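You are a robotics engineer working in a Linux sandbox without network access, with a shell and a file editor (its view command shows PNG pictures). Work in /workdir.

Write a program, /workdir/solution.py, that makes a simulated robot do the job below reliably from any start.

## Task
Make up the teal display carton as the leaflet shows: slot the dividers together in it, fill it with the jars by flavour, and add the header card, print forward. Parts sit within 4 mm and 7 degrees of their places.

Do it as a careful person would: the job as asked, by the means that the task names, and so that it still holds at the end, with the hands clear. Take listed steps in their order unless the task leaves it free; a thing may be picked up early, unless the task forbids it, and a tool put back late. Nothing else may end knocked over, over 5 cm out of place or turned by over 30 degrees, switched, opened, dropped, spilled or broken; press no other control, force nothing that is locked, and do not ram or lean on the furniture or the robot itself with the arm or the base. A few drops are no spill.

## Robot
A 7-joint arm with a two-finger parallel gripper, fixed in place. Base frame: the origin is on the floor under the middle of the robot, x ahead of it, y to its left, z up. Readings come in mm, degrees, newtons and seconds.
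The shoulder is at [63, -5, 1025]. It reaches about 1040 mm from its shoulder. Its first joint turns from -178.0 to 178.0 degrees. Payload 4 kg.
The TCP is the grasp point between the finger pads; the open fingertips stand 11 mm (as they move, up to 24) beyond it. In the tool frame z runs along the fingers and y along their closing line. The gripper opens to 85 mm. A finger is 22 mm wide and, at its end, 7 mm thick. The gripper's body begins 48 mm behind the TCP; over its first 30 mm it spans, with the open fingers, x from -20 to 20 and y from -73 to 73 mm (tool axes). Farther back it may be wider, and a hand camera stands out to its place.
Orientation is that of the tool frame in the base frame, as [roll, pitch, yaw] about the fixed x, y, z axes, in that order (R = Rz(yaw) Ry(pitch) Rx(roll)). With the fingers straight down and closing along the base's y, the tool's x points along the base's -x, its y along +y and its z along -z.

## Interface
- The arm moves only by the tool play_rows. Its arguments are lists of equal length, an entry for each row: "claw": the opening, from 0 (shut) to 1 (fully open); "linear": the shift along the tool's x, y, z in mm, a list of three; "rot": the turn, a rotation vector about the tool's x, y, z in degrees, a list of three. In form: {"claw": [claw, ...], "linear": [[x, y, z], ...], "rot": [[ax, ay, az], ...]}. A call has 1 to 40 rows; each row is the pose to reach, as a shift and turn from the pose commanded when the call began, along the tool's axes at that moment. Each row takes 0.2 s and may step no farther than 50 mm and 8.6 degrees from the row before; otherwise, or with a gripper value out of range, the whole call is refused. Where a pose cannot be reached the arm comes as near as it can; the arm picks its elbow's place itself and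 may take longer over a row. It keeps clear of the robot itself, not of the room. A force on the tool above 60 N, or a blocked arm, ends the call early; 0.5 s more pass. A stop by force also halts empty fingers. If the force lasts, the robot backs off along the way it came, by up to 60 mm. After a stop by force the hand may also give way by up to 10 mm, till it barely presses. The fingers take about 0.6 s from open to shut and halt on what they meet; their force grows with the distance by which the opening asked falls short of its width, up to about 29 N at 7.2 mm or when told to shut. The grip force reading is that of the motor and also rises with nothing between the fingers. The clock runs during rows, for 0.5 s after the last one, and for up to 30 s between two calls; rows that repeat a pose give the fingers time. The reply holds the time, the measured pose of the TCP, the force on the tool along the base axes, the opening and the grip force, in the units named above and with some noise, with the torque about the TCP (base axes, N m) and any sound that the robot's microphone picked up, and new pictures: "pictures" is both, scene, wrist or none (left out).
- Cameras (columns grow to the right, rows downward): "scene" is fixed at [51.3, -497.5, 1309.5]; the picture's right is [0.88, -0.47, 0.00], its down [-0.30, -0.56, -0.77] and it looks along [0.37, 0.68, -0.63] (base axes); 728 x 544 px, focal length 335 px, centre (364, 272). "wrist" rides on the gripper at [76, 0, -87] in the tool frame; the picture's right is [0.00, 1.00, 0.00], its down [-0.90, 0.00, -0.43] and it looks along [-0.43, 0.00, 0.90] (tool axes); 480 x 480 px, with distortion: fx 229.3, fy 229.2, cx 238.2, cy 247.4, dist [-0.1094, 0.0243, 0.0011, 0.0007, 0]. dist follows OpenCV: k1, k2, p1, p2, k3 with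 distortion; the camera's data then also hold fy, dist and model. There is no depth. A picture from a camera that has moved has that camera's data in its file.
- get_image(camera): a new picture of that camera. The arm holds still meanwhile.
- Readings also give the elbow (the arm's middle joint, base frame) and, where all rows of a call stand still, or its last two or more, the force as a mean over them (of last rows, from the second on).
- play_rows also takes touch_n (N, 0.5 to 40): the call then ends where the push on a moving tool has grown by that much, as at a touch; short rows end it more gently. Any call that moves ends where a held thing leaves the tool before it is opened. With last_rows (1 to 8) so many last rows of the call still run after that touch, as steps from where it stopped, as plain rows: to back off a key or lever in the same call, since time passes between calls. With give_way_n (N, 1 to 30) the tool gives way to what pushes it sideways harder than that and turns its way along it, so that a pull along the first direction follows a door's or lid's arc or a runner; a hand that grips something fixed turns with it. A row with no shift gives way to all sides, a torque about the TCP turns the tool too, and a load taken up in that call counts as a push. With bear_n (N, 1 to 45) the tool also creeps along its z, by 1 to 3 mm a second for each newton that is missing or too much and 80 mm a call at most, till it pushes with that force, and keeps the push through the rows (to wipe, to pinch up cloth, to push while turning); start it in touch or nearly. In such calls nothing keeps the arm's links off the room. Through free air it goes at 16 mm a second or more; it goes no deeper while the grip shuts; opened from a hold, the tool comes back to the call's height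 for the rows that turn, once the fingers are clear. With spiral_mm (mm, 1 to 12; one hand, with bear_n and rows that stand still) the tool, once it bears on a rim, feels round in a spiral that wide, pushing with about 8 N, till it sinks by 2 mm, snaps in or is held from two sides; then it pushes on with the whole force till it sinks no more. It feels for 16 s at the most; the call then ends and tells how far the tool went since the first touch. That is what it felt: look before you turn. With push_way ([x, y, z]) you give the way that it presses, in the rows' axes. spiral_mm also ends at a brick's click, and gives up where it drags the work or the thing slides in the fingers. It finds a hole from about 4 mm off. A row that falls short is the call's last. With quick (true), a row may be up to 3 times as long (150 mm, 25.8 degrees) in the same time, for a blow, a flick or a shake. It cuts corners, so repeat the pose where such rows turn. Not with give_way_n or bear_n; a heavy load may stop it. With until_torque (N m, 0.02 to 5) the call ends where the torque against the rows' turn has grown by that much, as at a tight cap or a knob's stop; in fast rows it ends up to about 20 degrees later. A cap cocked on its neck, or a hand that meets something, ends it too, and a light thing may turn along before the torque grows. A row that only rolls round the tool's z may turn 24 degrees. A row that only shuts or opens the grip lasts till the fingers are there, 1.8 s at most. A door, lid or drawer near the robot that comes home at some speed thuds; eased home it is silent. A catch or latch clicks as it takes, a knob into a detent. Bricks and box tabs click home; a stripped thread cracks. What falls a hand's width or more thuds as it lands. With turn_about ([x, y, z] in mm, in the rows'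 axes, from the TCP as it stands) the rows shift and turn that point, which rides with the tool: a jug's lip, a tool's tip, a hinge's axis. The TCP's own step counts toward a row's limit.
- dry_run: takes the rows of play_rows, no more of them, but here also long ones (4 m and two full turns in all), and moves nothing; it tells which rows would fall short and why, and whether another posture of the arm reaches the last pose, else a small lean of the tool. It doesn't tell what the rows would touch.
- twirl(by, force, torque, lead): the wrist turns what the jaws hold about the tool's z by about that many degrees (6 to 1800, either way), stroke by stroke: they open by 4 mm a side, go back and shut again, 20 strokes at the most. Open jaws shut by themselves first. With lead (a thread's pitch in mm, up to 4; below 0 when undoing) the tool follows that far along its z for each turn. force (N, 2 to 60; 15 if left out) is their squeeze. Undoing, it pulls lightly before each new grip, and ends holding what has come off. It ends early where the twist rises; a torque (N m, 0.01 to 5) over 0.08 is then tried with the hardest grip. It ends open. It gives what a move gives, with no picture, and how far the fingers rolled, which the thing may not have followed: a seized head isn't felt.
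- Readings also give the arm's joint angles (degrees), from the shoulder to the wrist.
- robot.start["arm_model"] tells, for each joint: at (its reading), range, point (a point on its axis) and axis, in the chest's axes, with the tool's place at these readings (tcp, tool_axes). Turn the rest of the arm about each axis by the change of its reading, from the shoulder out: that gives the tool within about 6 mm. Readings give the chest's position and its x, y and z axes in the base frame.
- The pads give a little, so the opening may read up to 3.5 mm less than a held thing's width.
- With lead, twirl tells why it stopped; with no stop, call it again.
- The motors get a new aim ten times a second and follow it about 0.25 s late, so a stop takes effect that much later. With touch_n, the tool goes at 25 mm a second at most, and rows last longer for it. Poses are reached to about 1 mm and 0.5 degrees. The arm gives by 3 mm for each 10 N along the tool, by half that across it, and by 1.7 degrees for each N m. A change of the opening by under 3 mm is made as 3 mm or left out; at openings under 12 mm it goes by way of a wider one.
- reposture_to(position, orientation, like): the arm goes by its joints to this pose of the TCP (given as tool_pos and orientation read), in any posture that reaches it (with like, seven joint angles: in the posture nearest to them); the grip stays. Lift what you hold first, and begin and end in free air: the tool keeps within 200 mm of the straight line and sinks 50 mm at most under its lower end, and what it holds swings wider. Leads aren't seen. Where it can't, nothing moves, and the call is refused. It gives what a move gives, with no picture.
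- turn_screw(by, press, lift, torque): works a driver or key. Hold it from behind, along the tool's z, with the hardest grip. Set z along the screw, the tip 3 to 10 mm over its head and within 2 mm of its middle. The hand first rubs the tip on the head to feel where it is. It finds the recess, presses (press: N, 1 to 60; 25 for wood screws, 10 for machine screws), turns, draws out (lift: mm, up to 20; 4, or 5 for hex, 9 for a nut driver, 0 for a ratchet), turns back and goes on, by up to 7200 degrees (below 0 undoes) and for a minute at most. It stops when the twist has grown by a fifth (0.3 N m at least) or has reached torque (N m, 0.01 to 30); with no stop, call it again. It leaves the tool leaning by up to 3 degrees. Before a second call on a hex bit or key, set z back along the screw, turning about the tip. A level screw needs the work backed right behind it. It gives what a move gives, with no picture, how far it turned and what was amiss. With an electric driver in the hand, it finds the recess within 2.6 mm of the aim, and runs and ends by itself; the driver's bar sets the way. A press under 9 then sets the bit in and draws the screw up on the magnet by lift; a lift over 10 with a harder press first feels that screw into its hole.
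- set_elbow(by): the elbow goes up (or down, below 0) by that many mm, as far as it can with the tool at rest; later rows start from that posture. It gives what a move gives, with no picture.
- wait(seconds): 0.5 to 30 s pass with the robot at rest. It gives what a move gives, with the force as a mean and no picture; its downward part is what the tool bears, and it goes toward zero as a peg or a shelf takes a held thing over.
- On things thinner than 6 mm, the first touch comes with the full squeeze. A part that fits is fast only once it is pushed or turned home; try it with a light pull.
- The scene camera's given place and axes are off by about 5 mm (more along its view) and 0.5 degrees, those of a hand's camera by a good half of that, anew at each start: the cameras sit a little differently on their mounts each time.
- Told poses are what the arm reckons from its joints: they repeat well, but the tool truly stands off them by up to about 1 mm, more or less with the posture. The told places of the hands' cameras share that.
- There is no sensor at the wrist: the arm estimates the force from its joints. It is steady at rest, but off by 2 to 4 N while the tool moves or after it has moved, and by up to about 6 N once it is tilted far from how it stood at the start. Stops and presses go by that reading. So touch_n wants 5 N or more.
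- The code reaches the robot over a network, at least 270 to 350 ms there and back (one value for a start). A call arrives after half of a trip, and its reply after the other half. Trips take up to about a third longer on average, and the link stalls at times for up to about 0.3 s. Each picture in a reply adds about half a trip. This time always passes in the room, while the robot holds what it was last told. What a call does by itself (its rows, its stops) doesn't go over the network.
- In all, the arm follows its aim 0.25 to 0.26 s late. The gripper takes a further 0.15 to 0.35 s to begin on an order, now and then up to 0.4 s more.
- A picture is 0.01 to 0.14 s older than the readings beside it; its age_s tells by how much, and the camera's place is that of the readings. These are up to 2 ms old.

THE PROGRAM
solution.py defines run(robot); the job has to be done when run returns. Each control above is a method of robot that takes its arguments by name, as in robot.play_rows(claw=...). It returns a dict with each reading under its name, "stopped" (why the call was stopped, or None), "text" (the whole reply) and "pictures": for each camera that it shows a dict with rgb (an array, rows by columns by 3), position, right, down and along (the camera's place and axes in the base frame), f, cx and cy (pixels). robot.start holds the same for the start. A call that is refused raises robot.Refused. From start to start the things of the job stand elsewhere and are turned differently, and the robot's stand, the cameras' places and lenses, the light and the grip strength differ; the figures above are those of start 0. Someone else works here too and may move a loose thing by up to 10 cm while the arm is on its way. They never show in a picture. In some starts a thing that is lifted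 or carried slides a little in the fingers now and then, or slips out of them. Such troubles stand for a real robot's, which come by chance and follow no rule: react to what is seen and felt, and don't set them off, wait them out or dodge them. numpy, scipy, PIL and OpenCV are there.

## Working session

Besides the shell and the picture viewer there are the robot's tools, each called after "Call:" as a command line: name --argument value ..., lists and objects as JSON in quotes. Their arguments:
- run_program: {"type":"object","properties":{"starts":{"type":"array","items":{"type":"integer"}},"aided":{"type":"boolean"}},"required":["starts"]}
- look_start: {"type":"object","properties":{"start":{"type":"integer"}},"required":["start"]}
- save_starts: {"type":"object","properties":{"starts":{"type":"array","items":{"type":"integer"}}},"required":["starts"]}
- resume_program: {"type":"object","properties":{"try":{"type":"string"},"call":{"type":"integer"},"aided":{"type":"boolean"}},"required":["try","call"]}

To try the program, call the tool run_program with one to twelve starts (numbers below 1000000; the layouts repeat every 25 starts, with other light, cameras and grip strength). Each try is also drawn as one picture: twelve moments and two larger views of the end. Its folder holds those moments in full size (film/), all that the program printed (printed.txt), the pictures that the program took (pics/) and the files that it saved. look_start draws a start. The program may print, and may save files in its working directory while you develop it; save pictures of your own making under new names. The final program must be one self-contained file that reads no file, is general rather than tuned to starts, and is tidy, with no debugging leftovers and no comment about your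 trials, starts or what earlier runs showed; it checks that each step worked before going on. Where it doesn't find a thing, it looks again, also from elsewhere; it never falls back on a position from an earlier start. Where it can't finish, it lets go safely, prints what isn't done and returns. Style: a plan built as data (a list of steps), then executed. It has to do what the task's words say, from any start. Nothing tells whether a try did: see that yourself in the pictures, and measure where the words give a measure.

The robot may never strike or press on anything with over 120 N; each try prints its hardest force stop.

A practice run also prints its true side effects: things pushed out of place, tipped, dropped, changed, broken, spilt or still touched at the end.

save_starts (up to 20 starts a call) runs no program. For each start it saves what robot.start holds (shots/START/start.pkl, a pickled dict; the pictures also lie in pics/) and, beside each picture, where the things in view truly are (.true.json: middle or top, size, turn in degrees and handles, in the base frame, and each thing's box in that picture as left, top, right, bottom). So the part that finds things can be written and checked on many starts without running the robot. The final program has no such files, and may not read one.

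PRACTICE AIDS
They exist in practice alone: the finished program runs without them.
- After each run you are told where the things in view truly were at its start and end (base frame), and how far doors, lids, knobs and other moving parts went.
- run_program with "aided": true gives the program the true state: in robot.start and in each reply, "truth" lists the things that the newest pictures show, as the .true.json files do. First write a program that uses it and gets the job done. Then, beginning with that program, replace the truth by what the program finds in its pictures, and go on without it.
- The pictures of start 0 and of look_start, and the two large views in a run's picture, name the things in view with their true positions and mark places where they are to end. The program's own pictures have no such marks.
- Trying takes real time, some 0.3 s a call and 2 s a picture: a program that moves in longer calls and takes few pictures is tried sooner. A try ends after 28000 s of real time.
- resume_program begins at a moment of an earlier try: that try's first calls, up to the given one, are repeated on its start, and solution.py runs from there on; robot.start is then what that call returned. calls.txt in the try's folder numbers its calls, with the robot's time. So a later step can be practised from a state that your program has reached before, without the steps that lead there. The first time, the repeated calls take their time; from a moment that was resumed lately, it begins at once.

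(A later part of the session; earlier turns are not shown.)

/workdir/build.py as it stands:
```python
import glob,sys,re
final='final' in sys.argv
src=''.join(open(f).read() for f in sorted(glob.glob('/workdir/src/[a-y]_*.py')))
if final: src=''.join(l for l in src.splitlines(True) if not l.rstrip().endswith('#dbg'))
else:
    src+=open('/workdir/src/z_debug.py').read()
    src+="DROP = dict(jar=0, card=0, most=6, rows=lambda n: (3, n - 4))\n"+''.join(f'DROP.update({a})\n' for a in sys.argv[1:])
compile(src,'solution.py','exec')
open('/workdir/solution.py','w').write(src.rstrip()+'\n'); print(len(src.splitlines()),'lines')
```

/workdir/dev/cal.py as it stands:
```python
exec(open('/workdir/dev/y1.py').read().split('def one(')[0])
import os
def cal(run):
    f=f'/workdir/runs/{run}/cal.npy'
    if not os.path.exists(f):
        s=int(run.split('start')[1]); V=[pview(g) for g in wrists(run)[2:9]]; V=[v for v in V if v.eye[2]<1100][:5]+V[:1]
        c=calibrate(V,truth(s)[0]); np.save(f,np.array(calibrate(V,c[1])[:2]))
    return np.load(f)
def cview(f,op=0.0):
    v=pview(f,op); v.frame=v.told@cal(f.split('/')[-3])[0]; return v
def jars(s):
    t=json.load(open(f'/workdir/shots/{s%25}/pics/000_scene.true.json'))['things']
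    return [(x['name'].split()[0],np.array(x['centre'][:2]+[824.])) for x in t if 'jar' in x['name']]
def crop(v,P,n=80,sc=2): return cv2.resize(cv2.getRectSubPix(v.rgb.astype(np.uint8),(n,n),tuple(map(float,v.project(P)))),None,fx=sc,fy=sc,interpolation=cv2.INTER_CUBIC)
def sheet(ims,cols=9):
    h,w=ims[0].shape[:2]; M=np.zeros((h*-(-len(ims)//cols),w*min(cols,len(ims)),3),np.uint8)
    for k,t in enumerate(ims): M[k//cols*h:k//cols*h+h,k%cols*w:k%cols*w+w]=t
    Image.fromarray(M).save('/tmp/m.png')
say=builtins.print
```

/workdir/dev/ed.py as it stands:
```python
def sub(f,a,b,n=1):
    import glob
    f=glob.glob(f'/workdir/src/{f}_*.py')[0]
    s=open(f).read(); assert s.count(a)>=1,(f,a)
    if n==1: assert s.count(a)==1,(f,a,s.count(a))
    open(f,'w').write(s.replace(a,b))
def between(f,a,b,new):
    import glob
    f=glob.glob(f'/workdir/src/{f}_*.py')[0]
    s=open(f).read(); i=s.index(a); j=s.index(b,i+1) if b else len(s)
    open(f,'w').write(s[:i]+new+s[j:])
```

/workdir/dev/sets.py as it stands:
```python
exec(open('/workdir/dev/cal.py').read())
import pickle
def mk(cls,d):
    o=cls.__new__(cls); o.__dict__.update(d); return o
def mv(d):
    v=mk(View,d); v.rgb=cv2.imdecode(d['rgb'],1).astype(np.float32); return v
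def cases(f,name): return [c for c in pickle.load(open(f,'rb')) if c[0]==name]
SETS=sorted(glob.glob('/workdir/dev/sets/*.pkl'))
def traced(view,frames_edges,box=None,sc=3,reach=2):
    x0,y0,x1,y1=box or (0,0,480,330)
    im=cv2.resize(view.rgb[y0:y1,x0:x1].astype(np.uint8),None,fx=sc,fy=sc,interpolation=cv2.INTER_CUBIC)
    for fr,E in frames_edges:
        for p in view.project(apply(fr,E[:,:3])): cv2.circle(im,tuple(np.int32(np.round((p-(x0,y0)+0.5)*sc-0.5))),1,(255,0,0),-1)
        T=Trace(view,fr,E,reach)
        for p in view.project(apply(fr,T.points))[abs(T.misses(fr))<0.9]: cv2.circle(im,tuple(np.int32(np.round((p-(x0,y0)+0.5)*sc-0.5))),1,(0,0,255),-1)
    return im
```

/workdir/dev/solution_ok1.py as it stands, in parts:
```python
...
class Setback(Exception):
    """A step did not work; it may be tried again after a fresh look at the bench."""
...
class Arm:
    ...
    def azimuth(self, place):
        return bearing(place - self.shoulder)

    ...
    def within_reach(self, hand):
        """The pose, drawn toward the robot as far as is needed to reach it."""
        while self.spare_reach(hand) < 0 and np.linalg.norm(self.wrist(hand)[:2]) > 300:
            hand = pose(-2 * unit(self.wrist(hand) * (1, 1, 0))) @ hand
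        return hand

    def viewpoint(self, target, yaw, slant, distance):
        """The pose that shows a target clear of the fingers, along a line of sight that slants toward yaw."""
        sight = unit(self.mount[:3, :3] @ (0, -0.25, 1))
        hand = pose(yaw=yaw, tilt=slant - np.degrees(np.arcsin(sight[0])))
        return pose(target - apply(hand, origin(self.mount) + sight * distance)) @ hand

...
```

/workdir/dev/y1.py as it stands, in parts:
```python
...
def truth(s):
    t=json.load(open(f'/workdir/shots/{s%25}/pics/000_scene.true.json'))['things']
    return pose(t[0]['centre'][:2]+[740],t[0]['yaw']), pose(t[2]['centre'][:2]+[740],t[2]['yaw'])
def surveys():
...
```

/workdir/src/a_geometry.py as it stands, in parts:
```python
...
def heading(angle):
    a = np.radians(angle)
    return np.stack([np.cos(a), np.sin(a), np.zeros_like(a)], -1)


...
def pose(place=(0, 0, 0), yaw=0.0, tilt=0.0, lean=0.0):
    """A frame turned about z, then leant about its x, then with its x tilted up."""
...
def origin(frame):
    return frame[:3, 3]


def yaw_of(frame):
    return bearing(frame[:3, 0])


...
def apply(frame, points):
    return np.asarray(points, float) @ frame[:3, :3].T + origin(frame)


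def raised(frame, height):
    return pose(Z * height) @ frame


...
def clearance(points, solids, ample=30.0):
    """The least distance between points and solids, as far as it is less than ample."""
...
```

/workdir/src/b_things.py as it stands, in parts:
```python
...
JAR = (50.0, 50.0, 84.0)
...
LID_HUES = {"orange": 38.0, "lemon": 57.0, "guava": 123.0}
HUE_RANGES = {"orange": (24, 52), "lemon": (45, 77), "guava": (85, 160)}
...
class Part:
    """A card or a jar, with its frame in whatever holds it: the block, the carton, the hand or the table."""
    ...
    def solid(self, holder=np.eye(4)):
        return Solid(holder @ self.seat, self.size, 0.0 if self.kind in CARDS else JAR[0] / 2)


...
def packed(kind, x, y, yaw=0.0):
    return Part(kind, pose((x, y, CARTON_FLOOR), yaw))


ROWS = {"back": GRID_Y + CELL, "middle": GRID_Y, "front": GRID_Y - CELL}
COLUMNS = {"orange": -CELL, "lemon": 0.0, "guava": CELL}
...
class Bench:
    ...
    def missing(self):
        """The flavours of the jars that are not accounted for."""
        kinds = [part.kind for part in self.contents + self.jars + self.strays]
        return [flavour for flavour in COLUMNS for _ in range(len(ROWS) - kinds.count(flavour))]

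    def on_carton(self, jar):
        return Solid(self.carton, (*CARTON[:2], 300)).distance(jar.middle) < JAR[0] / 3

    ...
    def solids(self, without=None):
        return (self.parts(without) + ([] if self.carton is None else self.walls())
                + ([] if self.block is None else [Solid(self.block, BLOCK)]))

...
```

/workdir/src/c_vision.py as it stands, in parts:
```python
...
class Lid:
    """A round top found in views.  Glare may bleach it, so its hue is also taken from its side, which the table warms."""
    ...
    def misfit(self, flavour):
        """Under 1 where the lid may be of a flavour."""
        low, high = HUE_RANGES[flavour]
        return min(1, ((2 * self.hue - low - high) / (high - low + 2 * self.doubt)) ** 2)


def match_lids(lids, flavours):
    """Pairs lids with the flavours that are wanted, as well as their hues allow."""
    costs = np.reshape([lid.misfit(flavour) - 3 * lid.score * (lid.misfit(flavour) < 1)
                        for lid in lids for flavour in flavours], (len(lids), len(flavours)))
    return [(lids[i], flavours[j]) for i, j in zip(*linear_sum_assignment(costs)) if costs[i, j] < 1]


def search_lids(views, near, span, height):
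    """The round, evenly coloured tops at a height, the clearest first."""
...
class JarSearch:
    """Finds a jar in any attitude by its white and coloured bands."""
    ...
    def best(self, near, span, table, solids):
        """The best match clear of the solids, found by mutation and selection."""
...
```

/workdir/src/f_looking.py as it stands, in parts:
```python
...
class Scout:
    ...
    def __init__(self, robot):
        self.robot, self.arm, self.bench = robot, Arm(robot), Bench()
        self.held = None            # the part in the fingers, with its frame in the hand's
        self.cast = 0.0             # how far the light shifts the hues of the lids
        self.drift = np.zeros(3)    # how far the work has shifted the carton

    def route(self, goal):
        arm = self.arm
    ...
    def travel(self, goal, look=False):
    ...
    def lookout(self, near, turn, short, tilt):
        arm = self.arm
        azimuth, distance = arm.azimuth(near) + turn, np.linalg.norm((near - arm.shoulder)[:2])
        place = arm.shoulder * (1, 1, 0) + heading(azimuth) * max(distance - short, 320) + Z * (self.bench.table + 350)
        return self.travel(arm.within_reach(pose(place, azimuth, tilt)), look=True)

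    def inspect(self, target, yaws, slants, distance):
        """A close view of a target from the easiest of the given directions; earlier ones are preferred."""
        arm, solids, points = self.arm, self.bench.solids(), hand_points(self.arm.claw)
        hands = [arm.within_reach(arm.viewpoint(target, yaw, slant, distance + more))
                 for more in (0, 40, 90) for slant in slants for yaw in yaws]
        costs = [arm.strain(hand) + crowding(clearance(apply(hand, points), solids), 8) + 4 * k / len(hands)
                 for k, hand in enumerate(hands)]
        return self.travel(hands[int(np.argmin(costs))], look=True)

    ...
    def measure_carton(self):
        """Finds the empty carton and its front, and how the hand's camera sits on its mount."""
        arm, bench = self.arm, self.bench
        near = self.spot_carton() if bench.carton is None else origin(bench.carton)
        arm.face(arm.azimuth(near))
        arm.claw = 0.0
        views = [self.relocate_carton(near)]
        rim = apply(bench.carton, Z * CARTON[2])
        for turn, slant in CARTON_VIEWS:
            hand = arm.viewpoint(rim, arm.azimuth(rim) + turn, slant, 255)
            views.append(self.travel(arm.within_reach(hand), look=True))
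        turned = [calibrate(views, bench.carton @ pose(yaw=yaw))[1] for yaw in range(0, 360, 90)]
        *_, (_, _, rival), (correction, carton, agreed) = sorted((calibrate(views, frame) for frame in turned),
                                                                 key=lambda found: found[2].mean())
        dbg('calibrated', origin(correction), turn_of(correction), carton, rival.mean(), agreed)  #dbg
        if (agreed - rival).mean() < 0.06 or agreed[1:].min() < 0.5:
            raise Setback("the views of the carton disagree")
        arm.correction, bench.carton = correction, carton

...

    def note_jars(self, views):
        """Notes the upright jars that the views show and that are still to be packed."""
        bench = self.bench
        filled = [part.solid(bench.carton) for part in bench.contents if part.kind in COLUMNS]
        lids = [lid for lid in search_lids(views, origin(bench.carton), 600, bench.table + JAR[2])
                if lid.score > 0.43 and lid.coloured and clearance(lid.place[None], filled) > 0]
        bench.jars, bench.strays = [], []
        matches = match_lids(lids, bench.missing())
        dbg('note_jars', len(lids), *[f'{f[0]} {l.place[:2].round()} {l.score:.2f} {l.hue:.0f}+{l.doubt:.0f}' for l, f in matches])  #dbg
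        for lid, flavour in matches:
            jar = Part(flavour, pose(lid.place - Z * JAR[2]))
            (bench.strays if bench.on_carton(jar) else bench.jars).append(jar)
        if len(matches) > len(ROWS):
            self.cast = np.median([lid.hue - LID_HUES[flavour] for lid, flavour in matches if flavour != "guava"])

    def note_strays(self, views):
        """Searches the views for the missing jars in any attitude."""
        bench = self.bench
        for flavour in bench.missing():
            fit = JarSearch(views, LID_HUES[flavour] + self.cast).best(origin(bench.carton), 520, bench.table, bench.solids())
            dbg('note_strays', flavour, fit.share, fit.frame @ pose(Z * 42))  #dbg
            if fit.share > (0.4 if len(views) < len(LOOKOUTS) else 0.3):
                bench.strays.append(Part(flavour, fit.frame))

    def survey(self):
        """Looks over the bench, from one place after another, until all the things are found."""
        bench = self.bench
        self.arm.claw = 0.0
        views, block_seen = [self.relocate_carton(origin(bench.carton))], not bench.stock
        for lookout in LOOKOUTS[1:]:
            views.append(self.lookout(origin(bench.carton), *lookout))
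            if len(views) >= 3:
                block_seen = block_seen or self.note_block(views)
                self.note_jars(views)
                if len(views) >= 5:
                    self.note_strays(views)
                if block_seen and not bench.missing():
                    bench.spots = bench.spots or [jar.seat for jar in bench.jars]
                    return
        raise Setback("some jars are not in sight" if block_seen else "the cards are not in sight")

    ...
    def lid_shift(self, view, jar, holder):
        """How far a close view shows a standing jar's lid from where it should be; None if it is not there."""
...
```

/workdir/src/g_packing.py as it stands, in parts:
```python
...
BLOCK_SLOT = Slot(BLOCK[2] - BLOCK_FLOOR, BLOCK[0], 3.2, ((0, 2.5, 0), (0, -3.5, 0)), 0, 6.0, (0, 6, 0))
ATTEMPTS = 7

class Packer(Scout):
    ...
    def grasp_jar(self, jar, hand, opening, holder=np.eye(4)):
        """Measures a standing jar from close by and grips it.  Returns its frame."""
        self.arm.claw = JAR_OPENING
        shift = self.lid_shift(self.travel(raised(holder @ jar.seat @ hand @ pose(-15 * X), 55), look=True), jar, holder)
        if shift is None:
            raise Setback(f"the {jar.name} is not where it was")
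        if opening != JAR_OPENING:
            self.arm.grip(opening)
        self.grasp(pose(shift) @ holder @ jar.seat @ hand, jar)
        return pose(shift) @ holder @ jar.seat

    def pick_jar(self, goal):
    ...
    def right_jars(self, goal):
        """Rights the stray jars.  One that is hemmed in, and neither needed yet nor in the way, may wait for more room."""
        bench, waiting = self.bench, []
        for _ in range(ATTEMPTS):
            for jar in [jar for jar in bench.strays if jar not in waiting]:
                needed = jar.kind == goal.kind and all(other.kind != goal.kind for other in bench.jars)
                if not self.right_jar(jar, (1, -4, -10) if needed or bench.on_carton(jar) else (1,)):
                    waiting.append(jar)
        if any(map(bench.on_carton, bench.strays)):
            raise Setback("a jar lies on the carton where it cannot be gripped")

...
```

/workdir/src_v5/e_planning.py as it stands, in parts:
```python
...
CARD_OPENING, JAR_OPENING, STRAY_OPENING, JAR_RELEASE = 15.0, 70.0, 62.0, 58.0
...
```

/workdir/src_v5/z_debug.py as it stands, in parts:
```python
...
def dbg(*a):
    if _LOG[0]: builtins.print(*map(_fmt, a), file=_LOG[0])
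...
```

View /tmp/m.png

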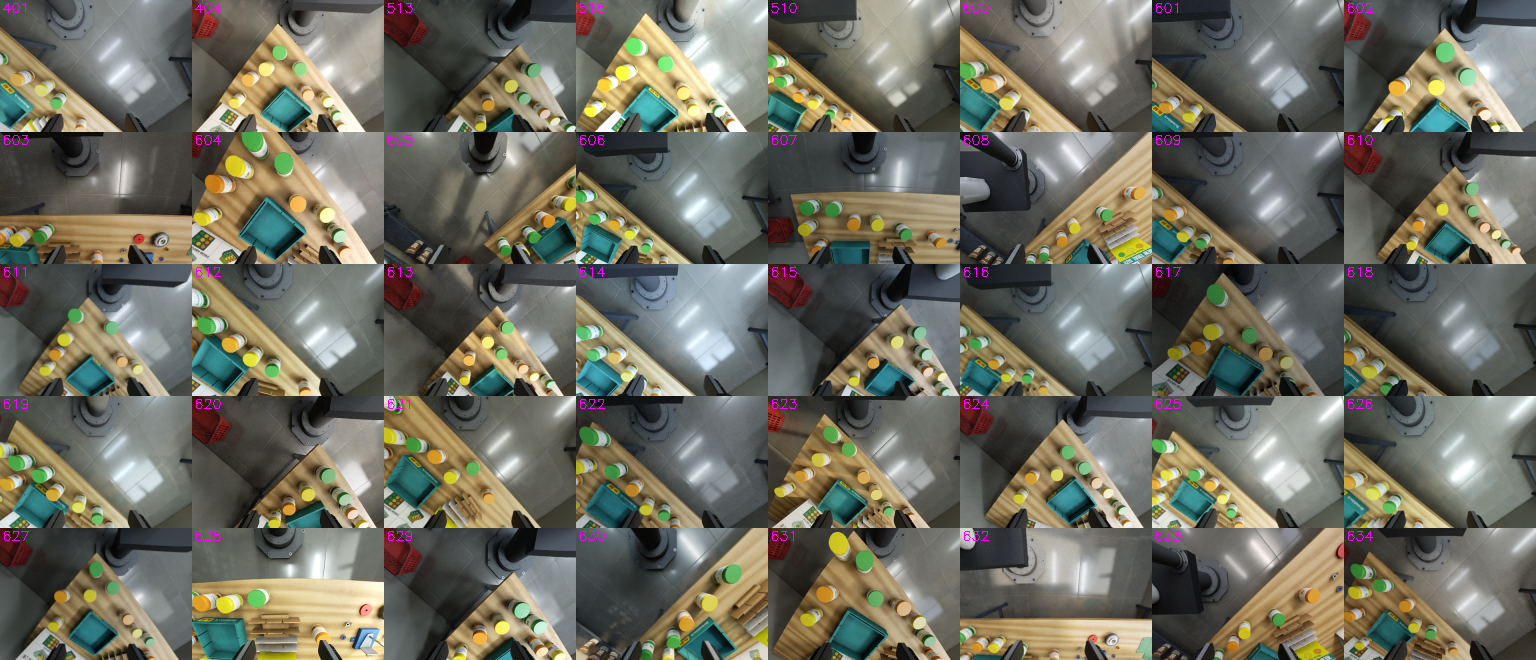

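```bash
cd /workdir/dev && python3 - <<'E'
from ed import *
sub('f','''        self.drift = np.zeros(3)    # how far the work has shifted the carton
''','''        self.drift = np.zeros(3)    # how far the work has shifted the carton
        self.aside = 0.0            # by how much views are turned, so that each attempt at a step sees things anew
''')
sub('f','''        azimuth, distance = arm.azimuth(near) + turn, np.linalg.norm((near - arm.shoulder)[:2])
        place = arm.shoulder * (1, 1, 0) + heading(azimuth) * max(distance - short, 320) + Z * (self.bench.table + 350)
        return self.travel(arm.within_reach(pose(place, azimuth, tilt)), look=True)
''','''        azimuth, distance = arm.azimuth(near) + turn - self.aside / 3, np.linalg.norm((near - arm.shoulder)[:2])
        place = arm.shoulder * (1, 1, 0) + heading(azimuth) * max(distance - short, 320) + Z * (self.bench.table + 350)
        return self.travel(arm.within_reach(pose(place, azimuth + self.aside, tilt)), look=True)
''')
sub('f','arm.viewpoint(target, yaw, slant, distance + more)','arm.viewpoint(target, yaw + self.aside, slant, distance + more)')
sub('f','arm.viewpoint(rim, arm.azimuth(rim) + turn, slant, 255)','arm.viewpoint(rim, arm.azimuth(rim) + turn + self.aside, slant, 255)')
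sub('g','''        for _ in range(ATTEMPTS):
            try:
                if unsure''','''        for attempt in range(ATTEMPTS):
            self.aside = 25 * np.sin(2.4 * attempt)
            try:
                if unsure''')
sub('g','ATTEMPTS = 7','ATTEMPTS = 9')
sub('c','''        return min(1, ((2 * self.hue - low - high) / (high - low + 2 * self.doubt)) ** 2)
''','''        return min(1, ((2 * self.hue - low - high) / (high - low + 2 * self.doubt)) ** 2)

    @property
    def unclear(self):
        return sum(self.misfit(flavour) < 1 for flavour in HUE_RANGES) > 1
''')
between('f','    def note_jars','    def note_strays','''    def side_views(self, target, slants):
        """Close views of a target from its left and from its right."""
        turns = np.array([70, 45, 20])
        return [self.inspect(target, self.arm.azimuth(target) + side * turns, slants, 240) for side in (1, -1)]

    def loose_lids(self, views):
        """The lids that the views show, but for those of the packed jars."""
        bench = self.bench
        filled = [part.solid(bench.carton) for part in bench.contents if part.kind in COLUMNS]
        return [lid for lid in search_lids(views, origin(bench.carton), 600, bench.table + JAR[2])
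                if lid.score > 0.43 and lid.coloured and clearance(lid.place[None], filled) > 0]

    def note_jars(self, lids):
        """Notes the upright jars that are still to be packed.  Returns the lids whose flavours may be mixed up."""
        bench = self.bench
        bench.jars, bench.strays = [], []
        matches = match_lids(lids, bench.missing())
        dbg('note_jars', len(lids), *[f'{f[0]} {l.place[:2].round()} {l.score:.2f} {l.hue:.0f}+{l.doubt:.0f}' for l, f in matches])  #dbg
        for lid, flavour in matches:
            jar = Part(flavour, pose(lid.place - Z * JAR[2]))
            (bench.strays if bench.on_carton(jar) else bench.jars).append(jar)
        if len(matches) > len(ROWS):
            self.cast = np.median([lid.hue - LID_HUES[flavour] for lid, flavour in matches if flavour != "guava"])
        unclear = {lid: flavour for lid, flavour in matches if lid.unclear}
        return list(unclear) if len({*unclear.values(), *bench.missing()}) > 1 else []

''')
sub('f','''                self.note_jars(views)
''','''                lids = self.loose_lids(views)
                if (unclear := self.note_jars(lids)) and block_seen:
                    self.note_jars([Lid(views + self.side_views(lid.place, (36, 28)), lid.place, lid.score)
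                                    if lid in unclear else lid for lid in lids])
''')
sub('f','''        arm, bench = self.arm, self.bench
        arm.claw = 0.0
        views = [self.inspect(jar.middle, arm.azimuth(jar.middle) + side * np.array([70, 45, 20]), (20, 8), 240) for side in (1, -1)]
        fit = JarSearch(views, LID_HUES[jar.kind] + self.cast).best(jar.middle, 40, bench.table, bench.solids(jar))
''','''        self.arm.claw = 0.0
        search = JarSearch(self.side_views(jar.middle, (20, 8)), LID_HUES[jar.kind] + self.cast)
        fit = search.best(jar.middle, 40, self.bench.table, self.bench.solids(jar))
''')
between('g','        self.arm.claw = JAR_OPENING\n        shift','        if opening != JAR_OPENING','''        self.arm.claw = JAR_OPENING
        above, top = raised(holder @ jar.seat @ hand @ pose(-15 * X), 55), apply(holder @ jar.seat, Z * JAR[2])
        shift = self.lid_shift(self.travel(above, look=True), jar, holder)
        if shift is None:
            shift = self.lid_shift(self.inspect(top, yaw_of(above) + np.array([60, -60]), (8, 20), 220), jar, holder)
            if shift is None:
                raise Setback(f"the {jar.name} is not where it was")
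            self.travel(above)
''')
E
cat > z9.py <<'E'
exec(open('/workdir/dev/sets.py').read())
R=[]
for d in glob.glob('/workdir/shots/*'):
    im=np.array(Image.open(d+'/pics/000_wrist.png').convert('RGB')).astype(float)
    R.append((round(im.mean()),int(d.split('/')[-1])))
say(' '.join(f'{s}:{b}' for b,s in sorted(R)))
fs=surveys()[13]; V=[cview(f) for f in fs]
L=search_lids(V,origin(truth(13)[0]),600,824)
for n,P in jars(13):
    if all(np.linalg.norm(P-l.place)>10 or l.score<0.43 for l in L): say(n,P); sheet([crop(v,P,100) for v in V],4)
E
python3 z9.py; cat ../runs/014_start13/printed.txt | head -3
```

```text
3:60 23:63 617:63 1:64 22:70 618:73 513:74 601:75 609:75 605:76 603:77 607:77 627:79 15:80 620:80 622:80 615:81 10:82 14:82 629:82 610:83 613:84 634:84 0:85 9:85 16:85 630:85 631:85 633:85 11:87 17:87 606:88 623:88 616:89 624:89 20:91 611:91 6:92 18:92 608:92 4:93 510:94 621:94 21:99 8:101 19:101 401:101 5:102 632:102 13:103 612:103 600:104 602:104 626:104 619:105 2:109 604:111 12:112 625:112 404:114 614:114 7:118 628:119 24:124 516:133
guava [ 353. -121.  824.]
Could not find the cards and the jars: some jars are not in sight
```

View /tmp/m.png

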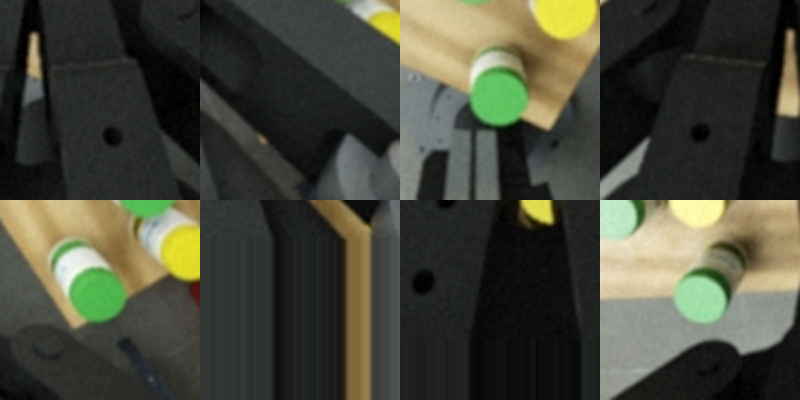

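```bash
cd /workdir && python3 build.py && df -h /workdir | tail -1
```

```text
1917 lines
/dev/vda        252G  8.6G   73G  11% /
```

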